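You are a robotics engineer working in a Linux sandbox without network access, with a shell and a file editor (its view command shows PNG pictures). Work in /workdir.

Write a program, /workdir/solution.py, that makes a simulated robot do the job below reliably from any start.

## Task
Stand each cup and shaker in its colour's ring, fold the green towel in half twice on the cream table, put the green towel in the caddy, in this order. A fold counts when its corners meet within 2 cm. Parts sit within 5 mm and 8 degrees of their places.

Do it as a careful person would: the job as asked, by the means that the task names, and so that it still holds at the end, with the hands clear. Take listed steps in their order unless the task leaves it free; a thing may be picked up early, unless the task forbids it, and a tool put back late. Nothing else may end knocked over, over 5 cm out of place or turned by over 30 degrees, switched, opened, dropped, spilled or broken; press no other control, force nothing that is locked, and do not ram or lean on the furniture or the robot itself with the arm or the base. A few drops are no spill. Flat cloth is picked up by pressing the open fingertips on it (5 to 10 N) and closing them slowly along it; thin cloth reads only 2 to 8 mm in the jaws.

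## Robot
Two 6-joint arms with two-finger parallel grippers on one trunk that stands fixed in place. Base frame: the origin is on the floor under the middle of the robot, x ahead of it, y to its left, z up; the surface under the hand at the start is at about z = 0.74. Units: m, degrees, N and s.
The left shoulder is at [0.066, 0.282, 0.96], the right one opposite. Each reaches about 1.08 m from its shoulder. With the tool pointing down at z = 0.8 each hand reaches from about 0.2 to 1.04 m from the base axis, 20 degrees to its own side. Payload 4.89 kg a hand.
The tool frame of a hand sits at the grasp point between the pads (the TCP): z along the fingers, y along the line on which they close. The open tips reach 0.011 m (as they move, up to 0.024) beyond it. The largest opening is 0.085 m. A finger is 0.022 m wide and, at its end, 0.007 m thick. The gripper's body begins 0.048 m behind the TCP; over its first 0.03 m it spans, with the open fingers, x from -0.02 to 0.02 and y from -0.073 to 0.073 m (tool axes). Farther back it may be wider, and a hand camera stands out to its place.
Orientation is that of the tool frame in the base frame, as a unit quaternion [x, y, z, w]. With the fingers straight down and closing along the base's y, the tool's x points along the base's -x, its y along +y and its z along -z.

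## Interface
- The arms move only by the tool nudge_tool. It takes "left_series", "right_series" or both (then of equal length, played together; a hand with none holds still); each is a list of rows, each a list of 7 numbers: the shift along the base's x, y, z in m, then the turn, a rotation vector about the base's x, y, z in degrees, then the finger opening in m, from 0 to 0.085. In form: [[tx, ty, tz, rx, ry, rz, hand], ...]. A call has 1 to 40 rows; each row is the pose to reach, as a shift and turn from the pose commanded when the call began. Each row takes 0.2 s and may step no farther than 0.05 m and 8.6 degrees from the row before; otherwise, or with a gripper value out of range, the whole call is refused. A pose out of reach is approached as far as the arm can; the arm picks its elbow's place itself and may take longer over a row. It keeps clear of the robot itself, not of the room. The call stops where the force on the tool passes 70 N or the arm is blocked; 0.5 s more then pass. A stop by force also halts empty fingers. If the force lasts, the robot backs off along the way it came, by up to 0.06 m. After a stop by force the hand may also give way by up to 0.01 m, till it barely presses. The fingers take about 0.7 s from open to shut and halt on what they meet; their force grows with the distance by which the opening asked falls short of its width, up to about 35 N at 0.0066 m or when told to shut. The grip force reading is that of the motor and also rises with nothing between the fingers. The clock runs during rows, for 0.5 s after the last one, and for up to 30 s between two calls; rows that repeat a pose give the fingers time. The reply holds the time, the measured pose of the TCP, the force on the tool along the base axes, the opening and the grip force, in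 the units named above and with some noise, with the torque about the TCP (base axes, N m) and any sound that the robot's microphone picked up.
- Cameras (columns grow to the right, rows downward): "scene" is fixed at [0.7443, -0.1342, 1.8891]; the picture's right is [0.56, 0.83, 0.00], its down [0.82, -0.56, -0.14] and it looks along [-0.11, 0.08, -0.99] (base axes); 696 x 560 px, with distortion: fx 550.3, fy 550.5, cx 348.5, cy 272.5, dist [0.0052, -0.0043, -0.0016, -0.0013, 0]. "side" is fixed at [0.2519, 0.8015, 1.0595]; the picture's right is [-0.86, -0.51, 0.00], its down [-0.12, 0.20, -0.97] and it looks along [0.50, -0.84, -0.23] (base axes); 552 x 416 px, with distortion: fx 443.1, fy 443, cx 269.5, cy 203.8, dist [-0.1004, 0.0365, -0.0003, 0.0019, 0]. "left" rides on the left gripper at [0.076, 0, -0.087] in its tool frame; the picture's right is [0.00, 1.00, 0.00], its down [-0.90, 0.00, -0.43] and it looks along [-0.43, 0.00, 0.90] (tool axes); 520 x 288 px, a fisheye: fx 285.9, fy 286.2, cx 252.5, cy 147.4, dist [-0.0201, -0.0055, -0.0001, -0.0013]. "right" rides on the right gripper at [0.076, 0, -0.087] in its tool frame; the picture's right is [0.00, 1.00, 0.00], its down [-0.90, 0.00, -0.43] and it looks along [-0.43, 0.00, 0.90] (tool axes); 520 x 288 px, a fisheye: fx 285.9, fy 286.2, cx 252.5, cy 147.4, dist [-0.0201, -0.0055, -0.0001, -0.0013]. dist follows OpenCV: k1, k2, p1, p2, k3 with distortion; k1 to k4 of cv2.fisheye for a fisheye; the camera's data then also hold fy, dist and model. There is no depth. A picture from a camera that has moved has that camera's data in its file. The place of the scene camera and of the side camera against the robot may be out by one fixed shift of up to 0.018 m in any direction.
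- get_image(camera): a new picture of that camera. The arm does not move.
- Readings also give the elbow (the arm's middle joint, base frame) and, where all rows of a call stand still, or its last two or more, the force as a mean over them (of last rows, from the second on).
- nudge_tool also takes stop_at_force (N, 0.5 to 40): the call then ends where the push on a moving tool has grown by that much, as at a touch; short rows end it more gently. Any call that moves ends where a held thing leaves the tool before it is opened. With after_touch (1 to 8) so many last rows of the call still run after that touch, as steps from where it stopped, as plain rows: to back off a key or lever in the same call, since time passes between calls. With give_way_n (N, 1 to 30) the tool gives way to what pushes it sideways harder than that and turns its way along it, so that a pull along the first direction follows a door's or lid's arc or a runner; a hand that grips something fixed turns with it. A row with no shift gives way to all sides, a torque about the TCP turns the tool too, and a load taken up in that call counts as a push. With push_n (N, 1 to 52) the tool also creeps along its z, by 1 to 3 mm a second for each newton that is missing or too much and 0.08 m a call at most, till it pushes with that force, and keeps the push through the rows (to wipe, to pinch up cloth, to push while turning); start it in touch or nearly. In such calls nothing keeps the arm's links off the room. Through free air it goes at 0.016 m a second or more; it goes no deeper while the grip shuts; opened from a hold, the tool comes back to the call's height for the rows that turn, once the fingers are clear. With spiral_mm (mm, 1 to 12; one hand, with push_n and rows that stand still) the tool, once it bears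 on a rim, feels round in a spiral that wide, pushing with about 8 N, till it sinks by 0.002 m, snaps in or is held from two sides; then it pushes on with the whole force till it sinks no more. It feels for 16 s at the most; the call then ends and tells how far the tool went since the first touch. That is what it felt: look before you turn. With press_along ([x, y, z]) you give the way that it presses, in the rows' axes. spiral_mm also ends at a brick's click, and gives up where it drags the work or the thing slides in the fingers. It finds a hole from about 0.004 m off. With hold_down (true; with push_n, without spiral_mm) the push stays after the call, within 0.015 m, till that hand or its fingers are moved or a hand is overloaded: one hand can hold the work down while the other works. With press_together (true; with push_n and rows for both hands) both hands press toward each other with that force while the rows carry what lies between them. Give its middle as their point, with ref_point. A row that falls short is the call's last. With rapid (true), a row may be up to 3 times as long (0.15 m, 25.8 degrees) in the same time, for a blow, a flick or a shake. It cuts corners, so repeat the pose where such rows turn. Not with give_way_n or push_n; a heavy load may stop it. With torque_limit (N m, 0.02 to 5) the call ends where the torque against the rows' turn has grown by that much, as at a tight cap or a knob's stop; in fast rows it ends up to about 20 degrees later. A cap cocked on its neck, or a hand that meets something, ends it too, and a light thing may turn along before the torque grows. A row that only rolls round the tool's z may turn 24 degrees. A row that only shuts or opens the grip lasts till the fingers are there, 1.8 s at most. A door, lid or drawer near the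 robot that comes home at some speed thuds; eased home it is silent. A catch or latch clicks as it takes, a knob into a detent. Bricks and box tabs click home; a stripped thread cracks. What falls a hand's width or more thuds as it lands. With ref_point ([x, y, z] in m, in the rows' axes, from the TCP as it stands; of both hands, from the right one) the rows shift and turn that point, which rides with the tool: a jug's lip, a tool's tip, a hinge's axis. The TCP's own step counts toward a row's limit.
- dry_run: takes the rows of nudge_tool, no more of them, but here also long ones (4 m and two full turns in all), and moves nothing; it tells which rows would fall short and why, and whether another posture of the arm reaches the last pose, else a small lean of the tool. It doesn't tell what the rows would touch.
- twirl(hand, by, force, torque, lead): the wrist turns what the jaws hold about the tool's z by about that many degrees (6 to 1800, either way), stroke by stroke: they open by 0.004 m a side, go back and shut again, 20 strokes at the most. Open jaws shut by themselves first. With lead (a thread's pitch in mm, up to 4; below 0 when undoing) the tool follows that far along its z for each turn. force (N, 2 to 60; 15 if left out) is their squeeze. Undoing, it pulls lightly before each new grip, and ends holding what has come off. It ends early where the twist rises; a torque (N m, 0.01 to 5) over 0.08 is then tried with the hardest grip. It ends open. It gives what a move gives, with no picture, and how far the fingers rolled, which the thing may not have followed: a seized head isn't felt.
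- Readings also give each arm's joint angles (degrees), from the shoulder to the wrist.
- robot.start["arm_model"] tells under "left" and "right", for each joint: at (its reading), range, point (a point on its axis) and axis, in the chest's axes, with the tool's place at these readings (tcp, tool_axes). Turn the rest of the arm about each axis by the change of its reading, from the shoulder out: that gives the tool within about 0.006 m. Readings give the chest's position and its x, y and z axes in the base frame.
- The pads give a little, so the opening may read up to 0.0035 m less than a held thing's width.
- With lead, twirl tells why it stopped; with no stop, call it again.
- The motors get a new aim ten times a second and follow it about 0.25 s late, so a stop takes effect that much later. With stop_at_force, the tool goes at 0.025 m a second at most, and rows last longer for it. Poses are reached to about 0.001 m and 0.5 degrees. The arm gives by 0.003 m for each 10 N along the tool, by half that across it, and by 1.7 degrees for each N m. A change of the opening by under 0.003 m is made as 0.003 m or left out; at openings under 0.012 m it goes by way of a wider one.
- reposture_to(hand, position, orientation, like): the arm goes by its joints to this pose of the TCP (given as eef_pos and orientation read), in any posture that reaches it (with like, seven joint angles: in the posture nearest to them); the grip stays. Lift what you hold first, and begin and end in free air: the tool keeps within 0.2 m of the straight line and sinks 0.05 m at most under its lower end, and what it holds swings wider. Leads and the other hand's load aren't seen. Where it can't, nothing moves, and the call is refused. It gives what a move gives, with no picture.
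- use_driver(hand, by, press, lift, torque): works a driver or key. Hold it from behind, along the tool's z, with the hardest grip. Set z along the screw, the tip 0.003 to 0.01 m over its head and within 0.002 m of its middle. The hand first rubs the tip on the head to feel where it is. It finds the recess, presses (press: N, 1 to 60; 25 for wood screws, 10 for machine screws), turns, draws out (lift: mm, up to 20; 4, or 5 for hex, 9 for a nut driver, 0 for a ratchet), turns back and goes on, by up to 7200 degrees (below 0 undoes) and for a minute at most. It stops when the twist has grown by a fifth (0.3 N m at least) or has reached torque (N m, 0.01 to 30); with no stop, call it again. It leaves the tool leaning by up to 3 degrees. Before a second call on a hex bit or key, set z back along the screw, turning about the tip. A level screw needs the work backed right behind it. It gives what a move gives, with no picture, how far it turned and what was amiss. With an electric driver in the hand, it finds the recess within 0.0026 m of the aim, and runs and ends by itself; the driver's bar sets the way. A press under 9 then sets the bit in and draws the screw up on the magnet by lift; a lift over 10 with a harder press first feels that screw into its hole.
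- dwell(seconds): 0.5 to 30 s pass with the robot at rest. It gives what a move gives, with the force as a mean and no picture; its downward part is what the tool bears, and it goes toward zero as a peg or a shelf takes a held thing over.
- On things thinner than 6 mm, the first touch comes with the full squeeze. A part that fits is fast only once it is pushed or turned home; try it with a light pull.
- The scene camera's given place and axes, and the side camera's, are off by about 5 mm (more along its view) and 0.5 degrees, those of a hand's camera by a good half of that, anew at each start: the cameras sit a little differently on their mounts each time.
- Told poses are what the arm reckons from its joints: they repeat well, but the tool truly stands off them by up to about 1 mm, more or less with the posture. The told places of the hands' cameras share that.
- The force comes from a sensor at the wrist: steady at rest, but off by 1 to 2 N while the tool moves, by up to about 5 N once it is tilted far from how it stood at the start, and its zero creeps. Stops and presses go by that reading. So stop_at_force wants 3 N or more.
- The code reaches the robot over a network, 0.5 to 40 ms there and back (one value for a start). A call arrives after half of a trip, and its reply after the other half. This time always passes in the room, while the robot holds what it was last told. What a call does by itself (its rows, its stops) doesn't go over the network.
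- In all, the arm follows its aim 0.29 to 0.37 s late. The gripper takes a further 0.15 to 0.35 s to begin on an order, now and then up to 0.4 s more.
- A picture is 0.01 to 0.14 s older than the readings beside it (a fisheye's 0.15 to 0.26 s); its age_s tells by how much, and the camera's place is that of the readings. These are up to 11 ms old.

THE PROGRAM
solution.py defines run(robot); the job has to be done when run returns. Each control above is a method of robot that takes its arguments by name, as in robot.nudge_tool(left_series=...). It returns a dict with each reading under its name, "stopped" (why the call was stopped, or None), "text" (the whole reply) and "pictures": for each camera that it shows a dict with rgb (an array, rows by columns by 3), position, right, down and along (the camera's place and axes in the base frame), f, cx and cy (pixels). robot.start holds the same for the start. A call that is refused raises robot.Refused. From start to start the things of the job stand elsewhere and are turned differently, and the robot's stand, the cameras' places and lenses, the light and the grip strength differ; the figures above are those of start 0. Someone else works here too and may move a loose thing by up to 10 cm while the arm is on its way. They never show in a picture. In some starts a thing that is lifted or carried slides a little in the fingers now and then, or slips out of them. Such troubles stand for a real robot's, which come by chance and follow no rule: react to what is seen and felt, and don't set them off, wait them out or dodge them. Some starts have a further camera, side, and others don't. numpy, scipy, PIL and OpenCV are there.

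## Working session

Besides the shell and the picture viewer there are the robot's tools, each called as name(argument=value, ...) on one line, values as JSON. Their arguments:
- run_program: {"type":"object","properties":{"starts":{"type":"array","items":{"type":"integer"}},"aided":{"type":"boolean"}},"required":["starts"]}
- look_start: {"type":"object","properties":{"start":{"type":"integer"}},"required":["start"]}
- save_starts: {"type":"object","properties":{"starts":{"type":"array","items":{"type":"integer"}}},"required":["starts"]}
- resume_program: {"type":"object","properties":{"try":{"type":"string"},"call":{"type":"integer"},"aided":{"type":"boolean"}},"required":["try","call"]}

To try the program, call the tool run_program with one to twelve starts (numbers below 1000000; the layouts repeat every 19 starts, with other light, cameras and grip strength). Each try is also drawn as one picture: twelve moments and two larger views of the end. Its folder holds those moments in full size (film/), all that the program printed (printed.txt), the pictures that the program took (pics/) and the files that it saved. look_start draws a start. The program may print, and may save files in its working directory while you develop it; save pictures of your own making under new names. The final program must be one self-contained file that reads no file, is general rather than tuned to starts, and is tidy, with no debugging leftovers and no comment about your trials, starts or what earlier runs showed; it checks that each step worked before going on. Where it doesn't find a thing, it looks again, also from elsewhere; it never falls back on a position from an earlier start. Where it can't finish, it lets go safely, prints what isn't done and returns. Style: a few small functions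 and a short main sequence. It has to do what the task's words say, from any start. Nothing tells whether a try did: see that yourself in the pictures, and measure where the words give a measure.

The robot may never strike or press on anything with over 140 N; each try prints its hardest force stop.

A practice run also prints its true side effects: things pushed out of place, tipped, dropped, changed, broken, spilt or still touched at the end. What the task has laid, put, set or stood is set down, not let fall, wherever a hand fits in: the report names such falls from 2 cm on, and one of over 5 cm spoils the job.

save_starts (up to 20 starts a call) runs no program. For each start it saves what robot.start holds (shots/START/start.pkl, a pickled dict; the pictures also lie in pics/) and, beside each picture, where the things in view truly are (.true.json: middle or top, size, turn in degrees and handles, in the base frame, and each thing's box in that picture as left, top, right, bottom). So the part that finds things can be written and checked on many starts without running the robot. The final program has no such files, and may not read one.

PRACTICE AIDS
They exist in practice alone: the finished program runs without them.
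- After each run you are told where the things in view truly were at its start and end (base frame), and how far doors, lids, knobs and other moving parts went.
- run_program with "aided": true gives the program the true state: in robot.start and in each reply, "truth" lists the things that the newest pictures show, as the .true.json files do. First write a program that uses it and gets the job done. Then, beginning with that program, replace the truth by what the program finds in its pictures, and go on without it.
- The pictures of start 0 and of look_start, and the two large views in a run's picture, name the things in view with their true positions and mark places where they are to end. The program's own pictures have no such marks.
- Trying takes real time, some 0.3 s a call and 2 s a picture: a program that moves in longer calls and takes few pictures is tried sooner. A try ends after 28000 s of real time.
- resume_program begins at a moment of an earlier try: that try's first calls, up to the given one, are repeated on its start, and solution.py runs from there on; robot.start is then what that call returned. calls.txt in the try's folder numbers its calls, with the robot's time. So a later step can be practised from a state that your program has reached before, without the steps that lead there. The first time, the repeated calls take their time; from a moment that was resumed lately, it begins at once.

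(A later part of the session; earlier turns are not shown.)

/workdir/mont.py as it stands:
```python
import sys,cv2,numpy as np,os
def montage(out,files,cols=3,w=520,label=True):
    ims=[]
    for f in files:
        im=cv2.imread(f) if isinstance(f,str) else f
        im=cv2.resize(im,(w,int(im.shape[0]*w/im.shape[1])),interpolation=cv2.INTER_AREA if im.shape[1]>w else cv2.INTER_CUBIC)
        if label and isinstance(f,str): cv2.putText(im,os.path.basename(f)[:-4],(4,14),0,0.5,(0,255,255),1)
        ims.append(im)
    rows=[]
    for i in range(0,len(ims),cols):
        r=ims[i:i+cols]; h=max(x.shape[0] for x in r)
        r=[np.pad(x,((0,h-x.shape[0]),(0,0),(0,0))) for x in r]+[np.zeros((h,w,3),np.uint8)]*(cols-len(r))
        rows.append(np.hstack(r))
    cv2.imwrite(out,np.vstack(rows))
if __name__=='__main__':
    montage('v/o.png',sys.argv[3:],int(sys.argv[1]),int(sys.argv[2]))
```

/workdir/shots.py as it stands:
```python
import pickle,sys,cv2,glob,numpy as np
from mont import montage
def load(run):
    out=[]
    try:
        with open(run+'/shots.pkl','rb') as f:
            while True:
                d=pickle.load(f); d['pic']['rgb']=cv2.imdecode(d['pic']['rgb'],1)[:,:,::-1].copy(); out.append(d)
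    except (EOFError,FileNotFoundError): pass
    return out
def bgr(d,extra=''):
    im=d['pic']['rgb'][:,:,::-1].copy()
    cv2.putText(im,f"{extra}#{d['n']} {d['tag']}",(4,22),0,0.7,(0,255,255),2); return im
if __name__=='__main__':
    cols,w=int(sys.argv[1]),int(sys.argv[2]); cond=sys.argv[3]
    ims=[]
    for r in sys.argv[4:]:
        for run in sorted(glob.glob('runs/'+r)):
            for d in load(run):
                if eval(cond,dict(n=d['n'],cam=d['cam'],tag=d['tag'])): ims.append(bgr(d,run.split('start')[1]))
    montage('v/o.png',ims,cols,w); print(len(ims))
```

```bash
cd /workdir; for r in 007 008 009; do grep -e RESULT -e '^K' -e END -e "passed its" runs/${r}_start1/log.txt | cut -c1-250; done; grep -e nudge -e pic runs/008_start1/log.txt | head -14 | cut -c1-170; python3 shots.py 4 400 "cam!='scene'" 007* 008* 009*
```

```text
K 0 1798291387.0598
#3 nudge t=87.2 real=289  stopped in row 9 (right hand): the force on the tool passed its limit at 70 N (the reading | r [0.5391, -0.2487, 0.7983] F[-2.0, 1.1, 4.4] w0.0436
RESULT (0.04, 0.001, 2, 0) trial 0 w0 0.0348 w 0.0348 [0.5, 0.7, 1.9, 1.8, 0.5, 0.6, 0.6, 0.5, 0.7, 0.2, 0.4] False
RESULT (0.04, 0.001, 2, 0) trial 1 w0 0.0024 w 0.0024 [1.0, 0.6, 0.9, 1.2, 1.2, 1.9, 2.1, 4.0, 5.2, 6.3, 8.1] False
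RESULT (0.04, 0.001, 2, 0) trial 2 w0 0.0029 w 0.0029 [0.5, 2.4, 4.9, 8.3, 12.5] False
RESULT (0.04, 0.001, 2, 0) trial 3 w0 0.0029 w 0.0 [1.0, 0.7, 0.9, 3.0, 5.3, 7.5, 8.3, 8.8, 7.0, 5.9, 0.2] True
END 1798291756.14
K 1 1798291855.164
RESULT (0.07, 0.001, 2, 0) trial 0 w0 0.0029 w 0.0024 [2.6, 2.6, 2.6, 0.9, 0.7, 1.5, 1.6, 2.3, 3.0, 4.4, 5.1] False
#22 nudge t=110.2 real=121  stopped in row 2 (right hand): the force on the tool passed its limit at 70 N (the reading | r [0.5748, -0.2927, 0.8007] F[1.1, 0.1, 4.5] w0.0024
RESULT (0.07, 0.001, 2, 0) trial 1 w0 0.002 w 0.002 [0.8, 0.7, 0.4, 0.5, 1.1, 2.0, 1.9, 3.3, 4.0, 5.3, 7.0] False
RESULT (0.07, 0.001, 2, 0) trial 2 w0 0.0024 w 0.0024 [0.5, 0.6, 2.7, 5.5, 9.5, 14.7] False
RESULT (0.07, 0.001, 2, 0) trial 3 w0 0.0029 w 0.0029 [0.4, 0.6, 0.9, 0.7, 0.5, 1.1, 0.8, 0.9, 1.0, 4.0, 7.3] False
END 1798292298.6497
K 2 1798292340.1481
RESULT (0.07, 0.001, 3, 7) trial 0 w0 0.002 w 0.002 [2.9, 2.6, 1.5, 2.8, 0.8, 1.6, 2.0, 2.4, 3.2, 4.7, 5.8] False
#22 nudge t=109.9 real=89  stopped in row 2 (right hand): the force on the tool passed its limit at 70 N (the reading | r [0.5735, -0.2938, 0.8004] F[-1.0, 0.4, 3.9] w0.0020
RESULT (0.07, 0.001, 3, 7) trial 1 w0 0.0024 w 0.0024 [0.8, 0.4, 1.1, 1.2, 1.3, 1.7, 2.1, 3.1, 4.3, 6.3, 8.1] False
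RESULT (0.07, 0.001, 3, 7) trial 2 w0 0.0084 w 0.002 [0.5, 0.6, 0.7, 1.6, 5.1, 2.2, 5.0, 8.2, 8.5, 1.6, 3.6] False
RESULT (0.07, 0.001, 3, 7) trial 3 w0 0.0024 w 0.0024 [1.0, 0.7, 0.8, 1.6, 2.7, 5.6, 10.1, 14.0] False
END 1798292740.3383
#1 nudge t=84.5 real=6   | l [0.4007, 0.3005, 0.9499] F[0.1, -0.1, 0.3] w0.0000 | r [0.4, -0.2997, 0.9495] F[0.4, 0.3, 0.0] w0.0000
#2 pic scene T [[0.597, 0.209, 0.743], [0.551, -0.266, 0.741], [0.231, -0.235, 0.741], [0.28, 0.23, 0.761]] 0.98
#3 nudge t=87.2 real=11   | r [0.5385, -0.2498, 0.7662] F[-0.2, -0.2, -0.2] w0.0704
#4 nudge t=88.3 real=13   | r [0.5381, -0.2498, 0.7568] F[0.0, 0.0, -0.2] w0.0704
#5 nudge t=91.2 real=23   | r [0.538, -0.2497, 0.7654] F[-1.2, 0.9, 2.1] w0.0033
#6 nudge t=92.3 real=29   | r [0.5379, -0.2501, 0.7849] F[-0.9, 2.1, -0.9] w0.0029
#7 pic right T [[0.611, 0.182, 0.742], [0.546, -0.26, 0.759], [0.228, -0.243, 0.741], [0.294, 0.225, 0.761]] 0.94
#8 nudge t=95.1 real=43   | l [0.3795, -0.0572, 0.7707] F[-0.1, 0.2, 0.1] w0.0000
#9 nudge t=96.5 real=49   | l [0.3803, -0.0582, 0.765] F[-1.9, 2.9, 17.8] w0.0000
#10 nudge t=97.4 real=55   | r [0.5408, -0.2534, 0.7899] F[-1.3, 1.7, -1.4] w0.0029
#11 nudge t=98.3 real=61   | r [0.5438, -0.2579, 0.7931] F[-2.0, 1.3, -1.1] w0.0029
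#12 nudge t=99.3 real=66   | r [0.5474, -0.2614, 0.7978] F[-1.1, 1.9, -1.4] w0.0029
#13 nudge t=100.2 real=71   | r [0.5505, -0.2658, 0.8017] F[-0.5, 0.5, -0.6] w0.0029
#14 nudge t=101.2 real=75   | r [0.5538, -0.2697, 0.806] F[-0.2, 0.6, -0.4] w0.0029
12
```

View /workdir/v/o.png

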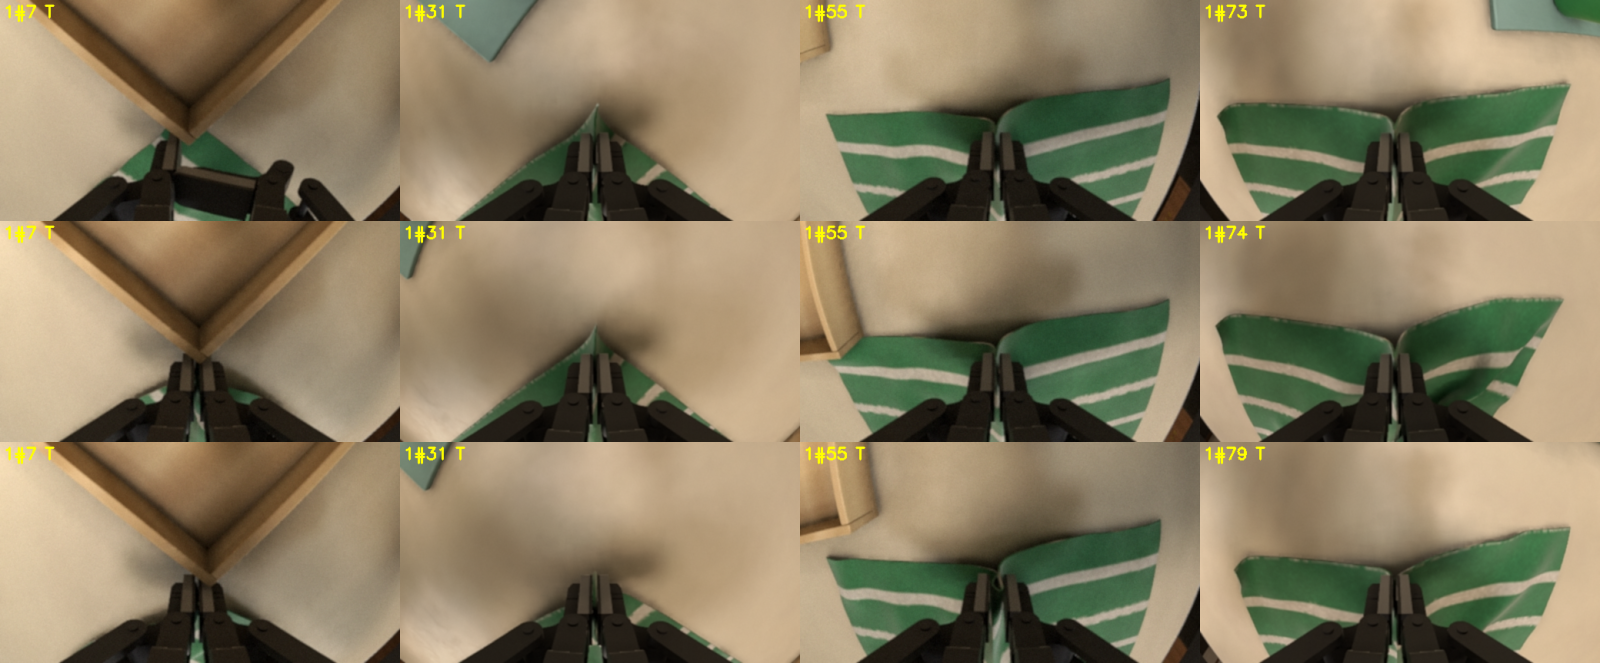

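```bash
cd /workdir; python3 shots.py 3 520 "cam in ('left','right') and ('flat' in tag or 'ears' in tag or 'tail' in tag or 'heap' in tag)" 006_start1 006_start7
```

```text
12
```

View /workdir/v/o.png

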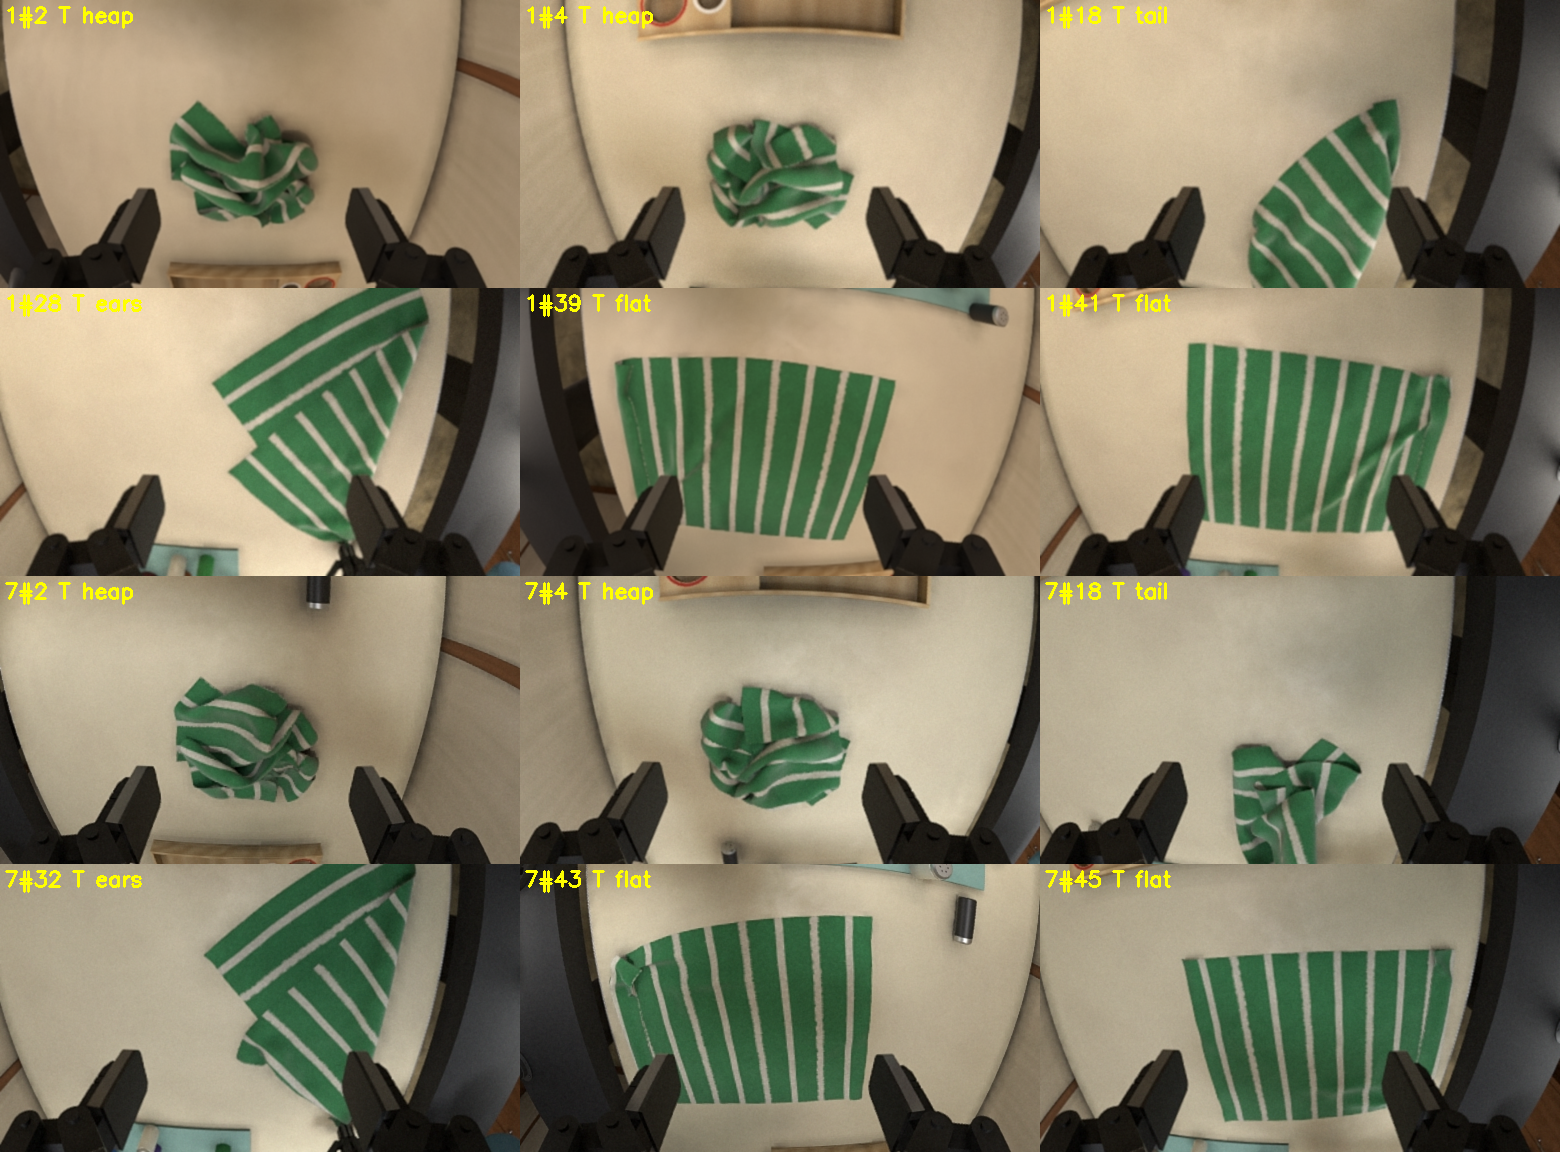

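```bash
cd /workdir && ls && cat src/core.py && cat src/dev.py && cat build.sh && cat shots.py
```

```text
build.sh
claim
head.py
mont.py
pics
runs
shots
shots.py
solution.py
src
start0
truth.txt
v
import cv2
import numpy as np
from scipy import ndimage
from scipy.optimize import least_squares, minimize
from scipy.spatial.transform import Rotation as Rot

HANDS = ("left", "right")
SIDE = {"left": 1.0, "right": -1.0}
OTHER = {"left": "right", "right": "left"}
UP = np.array([0.0, 0.0, 1.0])
TABLE_Z = 0.74
FULL_OPEN = 0.085


class Failed(Exception):
    """A step did not work and cannot be repaired."""


def norm(v):
    return np.linalg.norm(v, axis=-1)


def unit(v):
    v = np.asarray(v, float)
    return v / np.maximum(norm(v), 1e-12)[..., None]


def heading(degrees):
    return np.array([np.cos(np.radians(degrees)), np.sin(np.radians(degrees))])


def bearing(v):
    return float(np.degrees(np.arctan2(v[1], v[0])))


def wrap(degrees, period=360.0):
    return (degrees + period / 2) % period - period / 2


def across(v):
    return np.array([-v[1], v[0]])


def at_height(xy, z):
    xy = np.asarray(xy, float)[..., :2]
    return np.concatenate([xy, np.broadcast_to(z, xy.shape[:-1])[..., None]], axis=-1)


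# ---------------------------------------------------------------- arms
# A pose is [x, y, z, lean_x, lean_y, yaw, opening]: the tool hangs straight down, is turned by
# yaw about the vertical, and then its wrist leans toward (lean_x, lean_y) by that many degrees.

DOWN = Rot.from_quat([0, 1, 0, 0])


def pose(xy, z, yaw=0.0, opening=FULL_OPEN, lean=(0.0, 0.0)):
    return np.array([xy[0], xy[1], z, lean[0], lean[1], yaw, opening], float)


def rotation(q):
    return (Rot.from_rotvec([-q[4], q[3], 0], degrees=True)
            * Rot.from_euler("z", q[5], degrees=True) * DOWN)


def pose_of(position, turn, opening, near_yaw=0.0):
    back = -turn.apply(UP)
    lean = unit(back[:2]) * np.degrees(np.arccos(np.clip(back[2], -1, 1)))
    flat = Rot.from_rotvec([lean[1], -lean[0], 0], degrees=True) * turn
    yaw = near_yaw + wrap(bearing(flat.apply([-1, 0, 0])) - near_yaw)
    return pose(position, position[2], yaw, opening, lean)


def shifted(q, dx=0.0, dy=0.0, dz=0.0):
    return q + np.array([dx, dy, dz, 0, 0, 0, 0])


def opened(q, opening):
    return np.append(q[:6], opening)


def tip_reach(opening):
    """How far the fingertips stand beyond the TCP."""
    return np.sqrt(0.0575 ** 2 - (opening / 2 - 0.0055) ** 2) - 0.033


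class Rig:
    """Moves both arms through lists of poses and keeps track of where they were sent."""

    def __init__(self, robot):
        self.robot = robot
        self.reply = robot.start
        self.at = {h: pose((0, 0), 0, opening=robot.start[h + "_width"]) for h in HANDS}
        self.at = {h: self.measured(h) for h in HANDS}

    def measured(self, hand):
        q = self.at[hand]
        return pose_of(self.reply[hand + "_eef_pos"], Rot.from_quat(self.reply[hand + "_orientation"]),
                       min(q[6], FULL_OPEN), q[5])

    def width(self, hand):
        return self.reply[hand + "_width"]

    def force(self, hand):
        return np.array(self.reply.get(hand + "_mean force", self.reply[hand + "_force"]))

    def move(self, paths, step=0.048, hold=0, **options):
        """Plays {hand: [poses]} together; returns why it was stopped, or None."""
        hands = list(paths)
        legs = max(len(p) for p in paths.values())
        last, rows = np.array([self.at[h] for h in hands]), []
        for i in range(legs):
            goal = np.array([paths[h][min(i, len(paths[h]) - 1)] for h in hands])
            d = goal - last
            n = max(norm(d[:, :3]).max() / step, np.hypot(norm(d[:, 3:5]), 1.3 * d[:, 5]).max() / 8.3, 1)
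            n = int(np.ceil(n - 1e-6))
            rows += [last + d * k / n for k in range(1, n + 1)]
            last = goal
        rows += rows[-1:] * hold
        while rows:
            count = self._rows_for_one_call(hands, rows)
            stop = self._play(hands, rows[:count], options)
            if stop:
                return stop
            rows = rows[count:]
        return None

    def _rows_for_one_call(self, hands, rows):
        start = np.array([self.at[h] for h in hands])
        swing = [(norm(r[:, 3:5] - start[:, 3:5]) + abs(r[:, 5] - start[:, 5])).max() for r in rows[:40]]
        return next((i for i, s in enumerate(swing) if s > 175), len(swing))

    def _play(self, hands, rows, options):
        series = {}
        for i, h in enumerate(hands):
            back = rotation(self.at[h]).inv()
            series[h + "_series"] = [
                [*(r[i, :3] - self.at[h][:3]).tolist(),
                 *(rotation(r[i]) * back).as_rotvec(degrees=True).tolist(),
                 float(np.clip(r[i, 6], 0, FULL_OPEN))] for r in rows]
        self.reply = self.robot.nudge_tool(**series, **options)
        for i, h in enumerate(hands):
            self.at[h] = rows[-1][i].copy()
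            real = self.measured(h)
            turned = np.degrees((rotation(real) * rotation(self.at[h]).inv()).magnitude())
            if self.reply["stopped"] or norm(real[:3] - self.at[h][:3]) > 0.002 or turned > 1.5:
                self.at[h] = real
        return self.reply["stopped"]

    def go(self, hand, *path, **options):
        return self.move({hand: path}, **options)

    def grip(self, hands, opening):
        self.move({h: [opened(self.at[h], opening)] for h in hands})

    def picture(self, camera):
        return self.robot.get_image(camera=camera)["pictures"][camera]

# ---- development only
import time, pickle, builtins
_LOG = open('log.txt', 'a')
_T0 = time.time()
def log(*a):
    _LOG.write(' '.join(str(np.round(x, 4).tolist()) if isinstance(x, (np.ndarray, float)) else str(x) for x in a) + '\n'); _LOG.flush()
class Spy:
    def __init__(s, robot):
        s.r = robot; s.start = robot.start; s.Refused = robot.Refused; s.n = 0; s.truth = {}; s.last = robot.start
        s.note(robot.start)
    def note(s, o):
        for x in o.get('truth', []) or []:
            s.truth[x['name'] + (' top' if 'top' in x and x['name'] == 'caddy' else '')] = x
    def __getattr__(s, name):
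        f = getattr(s.r, name)
        def call(**kw):
            t = time.time(); s.n += 1
            o = f(**kw); s.note(o)
            if name == 'get_image':
                p = dict(o['pictures'][kw['camera']]); p['rgb'] = cv2.imencode('.png', p['rgb'][:, :, ::-1])[1]
                with open('shots.pkl', 'ab') as fh:
                    pickle.dump(dict(n=s.n, cam=kw['camera'], pic=p, truth=o.get('truth'), read={k: v for k, v in s.last.items() if k not in ('pictures', 'text', 'truth')}, tag=TAG[0]), fh)
                tw = [x for x in o.get('truth') or [] if 'own_corners' in x]
                log('#%d' % s.n, 'pic', kw['camera'], TAG[0], *([tw[0]['own_corners'], tw[0]['lies_open']] if tw and TAG[0].startswith('T') else []))
            elif 't' in o:
                s.last = o
                hs = [h for h in HANDS if h + '_series' in kw] or HANDS
                log('#%d' % s.n, name[:5], 't=%.1f real=%.0f' % (o['t'], time.time() - _T0), {k: v for k, v in kw.items() if 'series' not in k} or '', (o['stopped'] or '')[:90],
                    *['| %s %s F%s w%.4f' % (h[0], o[h + '_eef_pos'], o[h + '_force'], o[h + '_width']) for h in hs], *[l for l in o['text'].split('\n') if 'sound' in l or 'heard' in l])
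            return o
        return call
TAG = ['']
def tag(t):
    TAG[0] = t; log('==', t)
#!/bin/bash
cd /workdir; F=""; for f in "$@"; do F="$F src/$f.py"; done; cat $F > solution.py; python3 -c "import ast;ast.parse(open('solution.py').read())" && date
import pickle,sys,cv2,glob,numpy as np
from mont import montage
def load(run):
    out=[]
    try:
        with open(run+'/shots.pkl','rb') as f:
            while True:
                d=pickle.load(f); d['pic']['rgb']=cv2.imdecode(d['pic']['rgb'],1)[:,:,::-1].copy(); out.append(d)
    except (EOFError,FileNotFoundError): pass
    return out
def bgr(d,extra=''):
    im=d['pic']['rgb'][:,:,::-1].copy()
    cv2.putText(im,f"{extra}#{d['n']} {d['tag']}",(4,22),0,0.7,(0,255,255),2); return im
if __name__=='__main__':
    cols,w=int(sys.argv[1]),int(sys.argv[2]); cond=sys.argv[3]
    ims=[]
    for r in sys.argv[4:]:
        for run in sorted(glob.glob('runs/'+r)):
            for d in load(run):
                if eval(cond,dict(n=d['n'],cam=d['cam'],tag=d['tag'])): ims.append(bgr(d,run.split('start')[1]))
    montage('v/o.png',ims,cols,w); print(len(ims))
```

```bash
cd /workdir && cat src/exp3.py && cat src/exp4.py && ls runs && head -c 3000 truth.txt
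```

```text
import os
START = int(os.getcwd().split('start')[-1].split('_')[0]) if 'start' in os.getcwd() else 0
V = {0: (0.04, 0.001, 1), 1: (0.04, 0.001, 4), 2: (0.06, 0.001, 1), 3: (0.06, 0.001, 4), 4: (0.05, 0.001, 2), 5: (0.04, 0.003, 1), 6: (0.05, 0.002, 2), 7: (0.03, 0.001, 2)}[START % 8]

def corners(rig, cam='scene'):
    rig.picture(cam)
    return np.array(rig.robot.truth['green towel']['own_corners'])

def park(h): return pose((0.36, SIDE[h] * 0.36), 1.05, 0, 0.04)

def pinch(rig, spots, layers=1):
    w, press, n = V
    todo = dict(spots)
    for k in range(3):
        def at(h, dz, w): return pose(spots[h][0], TABLE_Z + 0.0013 * layers + tip_reach(w) + dz, spots[h][1], w)
        rig.move({h: [at(h, 0.07, w)] * (k == 0) + [at(h, 0.008, w)] for h in todo})
        rig.move({h: [at(h, -press, w)] for h in todo}, step=0.005)
        rig.move({h: [at(h, -press, v) for v in np.linspace(w, 0, n + 1)[1:]] for h in todo})
        rig.move({h: [at(h, 0.015, 0)] for h in todo}, step=0.02)
        log('WIDTH', TAG[0], V, 'try', k, [rig.width(h) for h in todo])
        todo = [h for h in todo if rig.width(h) < 0.0005]
        if not todo: return
        w += 0.012; press += 0.001
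    raise Failed('pinch')

def pair(c, beta, half, z, yaws=None):
    yaws = yaws or (beta - 180, beta)
    return {h: pose(np.array(c) + SIDE[h] * half * heading(beta), z, yaws[i], 0) for i, h in enumerate(HANDS)}
def path(*ps): return {h: [p[h] for p in ps] for h in HANDS}

def overview(rig, c):
    rig.move({h: [shifted(rig.at[h], dz=0.08), pose((c[0], c[1] + SIDE[h] * 0.16), 1.05, -90 * SIDE[h], lean=(0, -SIDE[h] * 0))] for h in HANDS}, hold=1)
    rig.picture('left'); rig.picture('side'); return corners(rig, 'right')

def drape(rig, a, b, length, centre, beta, layers):
    if (a - b)[1] < 0: a, b = b, a
    u = unit(a - b); b0 = bearing(u); half = norm(a - b) / 2 - 0.02; m = (a + b) / 2
    pinch(rig, {'left': (m + half * u, b0 - 180), 'right': (m - half * u, b0)}, layers)
    corners(rig, 'right')
    d = heading(beta + 90); top = TABLE_Z + 0.024 + length / 2 + 0.01
    rig.move(path(pair(m, b0, half, top), pair(centre - d * length * 0.3, beta, half, top)), step=0.035, hold=1)
    corners(rig, 'side')
    rig.move(path(pair(centre + d * (length * 0.25 - 0.03), beta, half, 0.80), pair(centre + d * length * 0.25, beta, half, 0.773)), step=0.03)
    corners(rig, 'side')
    rig.grip(HANDS, 0.025)

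def run(robot):
    try: run2(robot)
    except Failed as e: log('FAILED', e)

def run2(robot):
    rig = Rig(Spy(robot)); tr = rig.robot.truth
    T = np.array(tr['cream table']['top'])[:2]
    tag('T heap')
    c = overview(rig, np.array(tr['green towel']['centre'])); m = np.array(tr['green towel']['centre'])
    u = unit((m - c[3])[:2])
    rig.go('right', park('right'))
    pinch(rig, {'left': (c[3, :2] + 0.025 * u, wrap(bearing(u) + 45, 180) - 45)})
    x0 = T[0] - 0.2; yc = T[1] + 0.04
    tag('T hang')
    q = rig.at['left']
    rig.go('left', pose(q, 1.0, q[5], 0), pose((x0, yc - 0.15), 1.37, -90, 0), hold=1)
    corners(rig, 'side')
    rig.go('left', pose((x0, yc - 0.10), 1.30, -90, 0), pose((x0, yc + 0.12), 1.08, -90, 0), pose((x0, yc + 0.27), 0.98, -90, 0), step=0.04)
    tag('T tail')
    rig.go('right', pose((x0, yc - 0.12), 0.98, 90), hold=1)
    c = corners(rig, 'right')
    u = unit((c[3] - c[1])[:2])
    pinch(rig, {'right': (c[1, :2] + 0.02 * u, bearing(u))})
    tag('T diagonal')
    def both(x, z, half=0.262, yaw=None): return pair((x, yc), 90, half, z, yaw)
    rig.move(path(both(x0, 1.0, 0.23), both(T[0] + 0.05, 1.08)), hold=1)
    corners(rig, 'side')
    rig.move(path(both(T[0] + 0.0, 1.02), both(T[0] - 0.18, 0.84), both(T[0] - 0.28, 0.775)), step=0.04)
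    rig.grip(['right'], 0.04)
    rig.go('right', shifted(rig.at['right'], dz=0.1), pose((T[0] - 0.1, yc - 0.08), 1.03, 90), hold=1)
    tag('T ears')
    c = corners(rig, 'right')
    e1, e2 = unit((c[3] - c[0])[:2]), unit((c[1] - c[0])[:2]); u = unit(e1 + e2)
    pinch(rig, {'right': (c[0, :2] + 0.025 * u, bearing(u) % 360 - 45 * 0 if bearing(u) % 360 < 170 else bearing(u) % 360 - 180)})
    tag('T spread')
    turn = bearing(e1) % 360 - 90
    yaws = (-90 - turn, rig.at['right'][5] - turn)
    rig.move({h: [shifted(rig.at[h], dz=0.2)] for h in HANDS})
    rig.move(path(both(T[0] - 0.1, 1.1, 0.135, yaws), both(T[0] + 0.08, 1.27, 0.14, yaws)), hold=1)
    corners(rig, 'side')
    rig.move(path(both(T[0] + 0.08, 1.22, 0.14, yaws), both(T[0] - 0.24, 0.84, 0.14, yaws), both(T[0] - 0.33, 0.772, 0.14, yaws)), step=0.04)
    rig.grip(HANDS, 0.04)
    tag('T flat')
    c = overview(rig, (T[0] - 0.1, yc))[:, :2]
    if tr['green towel']['lies_open'] < 0.9: return
    tag('T fold1')
    drape(rig, (c[0] + c[1]) / 2, (c[2] + c[3]) / 2, 0.48, np.array([T[0] - 0.12, yc]), 135, 1)
    c = overview(rig, (T[0] - 0.12, yc))[:, :2]
    log('FOLD1', c[0] - c[1], c[3] - c[2])
    tag('T fold2')
    mid = c.mean(0); back = across(unit(c[0] + c[1] - c[2] - c[3])); back *= np.sign(back @ heading(225))
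    drape(rig, mid, mid + 0.235 * back, 0.32, np.array([T[0] - 0.12, yc]), 90, 2)
    c = overview(rig, (T[0] - 0.12, yc))[:, :2]
    log('FOLD2', c - c.mean(0))
import os
def claim():
    for k in range(100):
        try:
            os.close(os.open(f'/workdir/claim/{k}', os.O_CREAT | os.O_EXCL)); return k
        except FileExistsError: pass
def corners(rig, cam='scene'):
    rig.picture(cam)
    return np.array(rig.robot.truth['green towel']['own_corners'])
def pinch(rig, h, xy, yaw, w, press, n, push):
    def at(dz, w): return pose(xy, TABLE_Z + 0.0013 + tip_reach(w) + dz, yaw, w)
    rig.go(h, at(0.07, w), at(0.008, w))
    rig.go(h, at(-press, w), step=0.005)
    if push: rig.go(h, *[opened(rig.at[h], v) for v in np.linspace(w, 0, n + 1)[1:]], push_n=push)
    else: rig.go(h, *[at(-press, v) for v in np.linspace(w, 0, n + 1)[1:]])
    rig.go(h, at(0.02, 0), step=0.02)
def run(robot):
    K = claim(); log('K', K, time.time())
    rig = Rig(Spy(robot)); tr = rig.robot.truth
    tag('T')
    w, press, n, push = [(0.04, 0.001, 2, 0), (0.07, 0.001, 2, 0), (0.07, 0.001, 3, 7), (0.055, 0.001, 1, 0)][K % 4]
    for trial in range(4):
        rig.move({h: [shifted(rig.at[h], dz=0.0), pose((0.40, SIDE[h] * 0.3), 0.95, -90 * SIDE[h], 0.0)] for h in HANDS})
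        c = corners(rig)[:, :2]; m = c.mean(0)
        h, o = [('right', 'left'), ('left', 'right')][trial % 2]
        if trial < 2:
            k = [1, 0][trial]; e1 = unit(c[[2, 3][trial]] - c[k]); e2 = unit(c[1 - k] - c[k]); u = unit(e1 + e2); g = c[k] + [0.02, 0.032][trial] * u
        else:
            e = [(c[1] + c[2]) / 2, (c[0] + c[3]) / 2][trial - 2]; u = unit(m - e); g = e + 0.02 * u
        yaw = wrap(bearing(u))
        pinch(rig, h, g, yaw, w, press, n, push)
        c2 = corners(rig, h)
        pin = g + 0.25 * u
        rig.go(o, pose(pin, 0.85, -90 * SIDE[o], 0), pose(pin, 0.77, -90 * SIDE[o], 0))
        rig.go(o, pose(pin, 0.758, -90 * SIDE[o], 0), step=0.004)
        F = []; w0 = rig.width(h); q = rig.at[h].copy()
        for i in range(1, 12):
            stop = rig.go(h, shifted(q, *(-u * 0.005 * i), 0.004 * i))
            F.append(round(float(norm(rig.force(h))), 1))
            if stop or rig.width(h) < 0.0004 or F[-1] > 12: break
        log('RESULT', (w, press, n, push), 'trial', trial, 'w0', w0, 'w', rig.width(h), F, bool(stop))
        rig.go(o, shifted(rig.at[o], dz=0.1))
        rig.go(h, pose(rig.at[h], 0.772, yaw, 0)); rig.grip([h], 0.04); rig.go(h, shifted(rig.at[h], dz=0.1))
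    log('END', time.time())
002_start1
003_start0
003_start10
003_start13
003_start3
003_start5
003_start7
004_start1
004_start4
004_start8
005_start1
005_start4
005_start8
006_start0
006_start1
006_start2
006_start3
006_start4
006_start5
006_start6
006_start7
007_start1
008_start1
009_start1
===== 0 ['scene', 'right', 'left', 'side'] [0.6535, 0.3111, 1.0322] [0.5512, -0.2289, 1.0026] [-0.0, -0.0, 0.96] [ 0.7443 -0.1342  1.8891] (560, 696, 3) 550.3
   red picnic cup [0.746, 0.391, 0.783] [0.057, 0.056, 0.07] -90.0 0 [0.748, 0.818]
   yellow picnic cup [0.576, 0.391, 0.783] [0.057, 0.056, 0.07] -90.0 0 [0.748, 0.818]
   blue picnic cup [0.885, 0.379, 0.78] [0.057, 0.056, 0.07] 60.0 14 [0.737, 0.824]
   orange picnic cup [0.661, 0.391, 0.783] [0.057, 0.056, 0.07] -90.0 0 [0.748, 0.818]
   salt shaker [0.726, 0.213, 0.756] [0.032, 0.032, 0.072] -1.0 90 [0.733, 0.778]
   pepper shaker [0.842, 0.274, 0.784] [0.032, 0.032, 0.072] 76.0 0 [0.748, 0.82]
   herb shaker [0.576, 0.306, 0.784] [0.032, 0.032, 0.072] -90.0 0 [0.748, 0.82]
   spice shaker [0.778, 0.325, 0.784] [0.032, 0.032, 0.072] 13.0 0 [0.748, 0.82]
   green towel [0.666, 0.052, 0.762] [[0.562, 0.011, 0.753], [0.753, -0.022, 0.742], [0.751, 0.119, 0.763], [0.605, 0.182, 0.741]] 0.814 [[0.666, 0.12, 0.741], [0.765, -0.012, 0.743], [0.693, 0.018, 0.794], [0.605, 0.182, 0.741]] 0.24
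   cream table [0.639, -0.039, 0.74] [1.2, 0.8] 90.0
   caddy [0.642, -0.429, 0.746] [0.298, 0.224] -90.0
   cup board [0.704, 0.351, 0.744] [0.16, 0.33, 0.008] -90.0 0 [0.74, 0.748]
   caddy [0.704, -0.429, 0.758] [0.31, 0.36, 0.036] -90.0 0 [0.74, 0.776]
   green outlet valve [0.689, 0.665, 0.757] [0.013, 0.013, 0.018] -90.0 0 [0.748, 0.766]
===== 1 ['scene', 'right', 'left', 'side'] [0.5612, 0.2867, 1.0546] [0.6446, -0.2314, 1.0768] [-0.0002, 0.0002, 0.96] [0.7977 0.0718 1.8717] (560, 696, 3) 580.3
   red picnic cup [0.777, 0.386, 0.783] [0.057, 0.056, 0.07] -91.0 0 [0.748, 0.818]
   yellow picnic cup [0.607, 0.389, 0.783] [0.057, 0.056, 0.07] -91.0 0 [0.748, 0.818]
   blue picnic cup [0.862, 0.384, 0.783] [0.057, 0.056, 0.07] -91.0 0 [0.748, 0.818]
   orange picnic cup [0.698, 0.363, 0.783] [0.057, 0.056, 0.07] 80.0 0 [0.748, 0.818]
   salt shaker [0.691, 0.303, 0.784] [0.032, 0.032, 0.072] -91.0 0 [0.748, 0.82]
   pepper shaker [0.864, 0.27, 0.784] [0.032, 0.032, 0.072] -142.0 0 [0.748, 0.82]
   herb shaker [0.632, 0.297, 0.784] [0.032, 0.032, 0.072] -155.0 0 [0.748, 0.82]
   spice shaker [0.796, 0.312, 0.784] [0.032, 0.032, 0.072] 156.0 0 [0.748, 0.82]
   green towel [0.699, -0.051, 0.763] [[0.602, -0.11, 0.747], [0.79, -0.123, 0.742], [0.785, 0.006, 0.77], [0.62, 0.071, 0.742]] 0.817 [[0.741, 0.027, 0.741], [0.79, -0.123, 0.742], [0.714, -0.108, 0.81], [0.62, 0.071, 0.742]] 0.24
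   cream table [0.639, -0.039, 0.74] [1.2, 0.8] 90.0
   caddy [0.642, -0.429, 0.746] [0.298, 0.224] -90.0
   cup board [0.734, 0.347, 0.744] [0.16, 0.33, 0.008] -91.0 0 [0.74, 0.748]
   caddy [0.704, -0.429, 0.758] [0.31, 0.36, 0.036] -90.0 0 [0.74, 0.776]
===== 2 ['scene', 'right', 'left', 'side'] [0.6097, 0.2806, 0.9967] [0.5284, -0.1874, 1.0008] [-0.0001, -0.0, 0.9598] [ 0.7392 -0.4947  1.8477] (560, 696, 3) 469.7
   red picnic cup [0.702, 0.319, 0.783] [0.057, 0.056, 0.07] -93.0 0 [0.748, 0.818]
   yellow picnic cup [0.
```

```bash
cd /workdir && ls start0/pics shots/0 shots/0/pics && cat shots/0/pics/*scene.true.json | head -c 5000; python3 - <<'E'
import pickle
s=pickle.load(open('/workdir/shots/0/start.pkl','rb'))
print(s.keys())
import json
print(json.dumps(s['arm_model'],default=lambda o:o.tolist())[:4000])
E
```

```text
shots/0:
pics
start.pkl

shots/0/pics:
000_left.json
000_left.png
000_left.true.json
000_right.json
000_right.png
000_right.true.json
000_scene.json
000_scene.png
000_scene.true.json
000_side.json
000_side.png
000_side.true.json

start0/pics:
000_left.json
000_left.png
000_right.json
000_right.png
000_scene.json
000_scene.png
000_side.json
000_side.png
{"time_s": 0.0, "things": [{"name": "red picnic cup", "centre": [0.746, 0.391, 0.783], "size": [0.057, 0.056, 0.07], "yaw": -90.0, "tilt": 0, "foot_top_z": [0.748, 0.818], "box": [544, 184, 583, 219]}, {"name": "yellow picnic cup", "centre": [0.576, 0.391, 0.783], "size": [0.057, 0.056, 0.07], "yaw": -90.0, "tilt": 0, "foot_top_z": [0.748, 0.818], "box": [498, 117, 533, 155]}, {"name": "blue picnic cup", "centre": [0.885, 0.379, 0.78], "size": [0.057, 0.056, 0.07], "yaw": 60.0, "tilt": 14, "foot_top_z": [0.737, 0.824], "box": [576, 247, 621, 276]}, {"name": "orange picnic cup", "centre": [0.661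, 0.391, 0.783], "size": [0.057, 0.056, 0.07], "yaw": -90.0, "tilt": 0, "foot_top_z": [0.748, 0.818], "box": [521, 152, 558, 187]}, {"name": "salt shaker", "centre": [0.726, 0.213, 0.756], "size": [0.032, 0.032, 0.072], "yaw": -1.0, "tilt": 90, "foot_top_z": [0.733, 0.778], "box": [466, 229, 502, 258]}, {"name": "pepper shaker", "centre": [0.842, 0.274, 0.784], "size": [0.032, 0.032, 0.072], "yaw": 76.0, "tilt": 0, "foot_top_z": [0.748, 0.82], "box": [531, 261, 558, 281]}, {"name": "herb shaker", "centre": [0.576, 0.306, 0.784], "size": [0.032, 0.032, 0.072], "yaw": -90.0, "tilt": 0, "foot_top_z": [0.748, 0.82], "box": [470, 145, 493, 171]}, {"name": "spice shaker", "centre": [0.778, 0.325, 0.784], "size": [0.032, 0.032, 0.072], "yaw": 13.0, "tilt": 0, "foot_top_z": [0.748, 0.82], "box": [533, 221, 560, 243]}, {"name": "green towel", "centre": [0.666, 0.052, 0.762], "corners": [[0.562, 0.011, 0.753], [0.753, -0.022, 0.742], [0.751, 0.119, 0.763], [0.605, 0.182, 0.741]], "top_z": 0.814, "own_corners": [[0.666, 0.12, 0.741], [0.765, -0.012, 0.743], [0.693, 0.018, 0.794], [0.605, 0.182, 0.741]], "lies_open": 0.24, "box": [352, 204, 456, 319]}, {"name": "cream table", "top": [0.639, -0.039, 0.74], "size": [1.2, 0.8], "yaw": 90.0}, {"name": "caddy", "top": [0.642, -0.429, 0.746], "size": [0.298, 0.224], "yaw": -90.0}, {"name": "cup board", "centre": [0.704, 0.351, 0.744], "size": [0.16, 0.33, 0.008], "yaw": -90.0, "tilt": 0, "foot_top_z": [0.74, 0.748], "box": [455, 125, 605, 285]}, {"name": "caddy", "centre": [0.704, -0.429, 0.758], "size": [0.31, 0.36, 0.036], "yaw": -90.0, "tilt": 0, "foot_top_z": [0.74, 0.776], "box": [103, 295, 334, 535]}, {"name": "green outlet valve", "centre": [0.689, 0.665, 0.757], "size": [0.013, 0.013, 0.018], "yaw": -90.0, "tilt": 0, "foot_top_z":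 [0.748, 0.766], "box": [639, 111, 647, 119]}]}dict_keys(['stopped', 'text', 't', 'left_eef_pos', 'left_orientation', 'left_force', 'left_moment', 'left_width', 'left_finger_force', 'left_joint angles', 'left_elbow', 'right_eef_pos', 'right_orientation', 'right_force', 'right_moment', 'right_width', 'right_finger_force', 'right_joint angles', 'right_elbow', 'chest position', 'chest axes', 'pictures', 'arm_model'])
{"left": {"at": [-2.43, 14.77, 0.0, 89.48, 104.25, 90.01, -2.4], "range": [[-170.0, 170.0], [-95.0, 112.0], [0.0, 0.0], [2.0, 164.0], [-66.0, 273.0], [-170.0, 170.0], [-175.0, 175.0]], "point": [[0.06, 0.42, 0.0], [0.0659, 0.2821, 0.0], [0.0659, 0.2821, 0.0], [0.1686, 0.4176, 0.411], [0.5482, 0.4337, 0.3145], [0.5536, 0.3068, 0.3145], [0.6535, 0.3111, 0.2145]], "axis": [[0.0, 0.0, -1.0], [-0.0424, 0.9991, 0.0], [0.0, 0.0, 0.0], [-0.0424, 0.9991, 0.0], [0.0424, -0.9991, 0.0], [0.9991, 0.0424, 0.0], [0.0, -0.0001, 1.0]], "slides": [false, false, false, false, false, false, false], "tcp": [0.6535, 0.3111, 0.0724], "tool_axes": [[-1.0, -0.0005, 0.0], [-0.0005, 1.0, 0.0001], [0.0, 0.0001, -1.0]]}, "right": {"at": [6.54, 5.77, 0.0, 104.87, 110.68, 90.0, 6.6], "range": [[-170.0, 170.0], [-95.0, 112.0], [0.0, 0.0], [2.0, 164.0], [-66.0, 273.0], [-170.0, 170.0], [-175.0, 175.0]], "point": [[0.06, -0.42, 0.0], [0.0443, -0.2829, 0.0], [0.0443, -0.2829, 0.0], [0.1017, -0.4082, 0.4228], [0.4661, -0.3664, 0.2847], [0.4517, -0.2402, 0.2847], [0.5511, -0.2288, 0.1847]], "axis": [[0.0, 0.0, 1.0], [-0.1139, 0.9935, 0.0], [0.0, 0.0, 0.0], [-0.1139, 0.9935, 0.0], [0.1139, -0.9935, 0.0], [-0.9935, -0.1139, -0.0006], [0.0006, 0.0, -1.0]], "slides": [false, false, false, false, false, false, false], "tcp": [0.5512, -0.2288, 0.0427], "tool_axes": [[-1.0, 0.001, -0.0006], [0.001, 1.0,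 0.0], [0.0006, 0.0, -1.0]]}}
```

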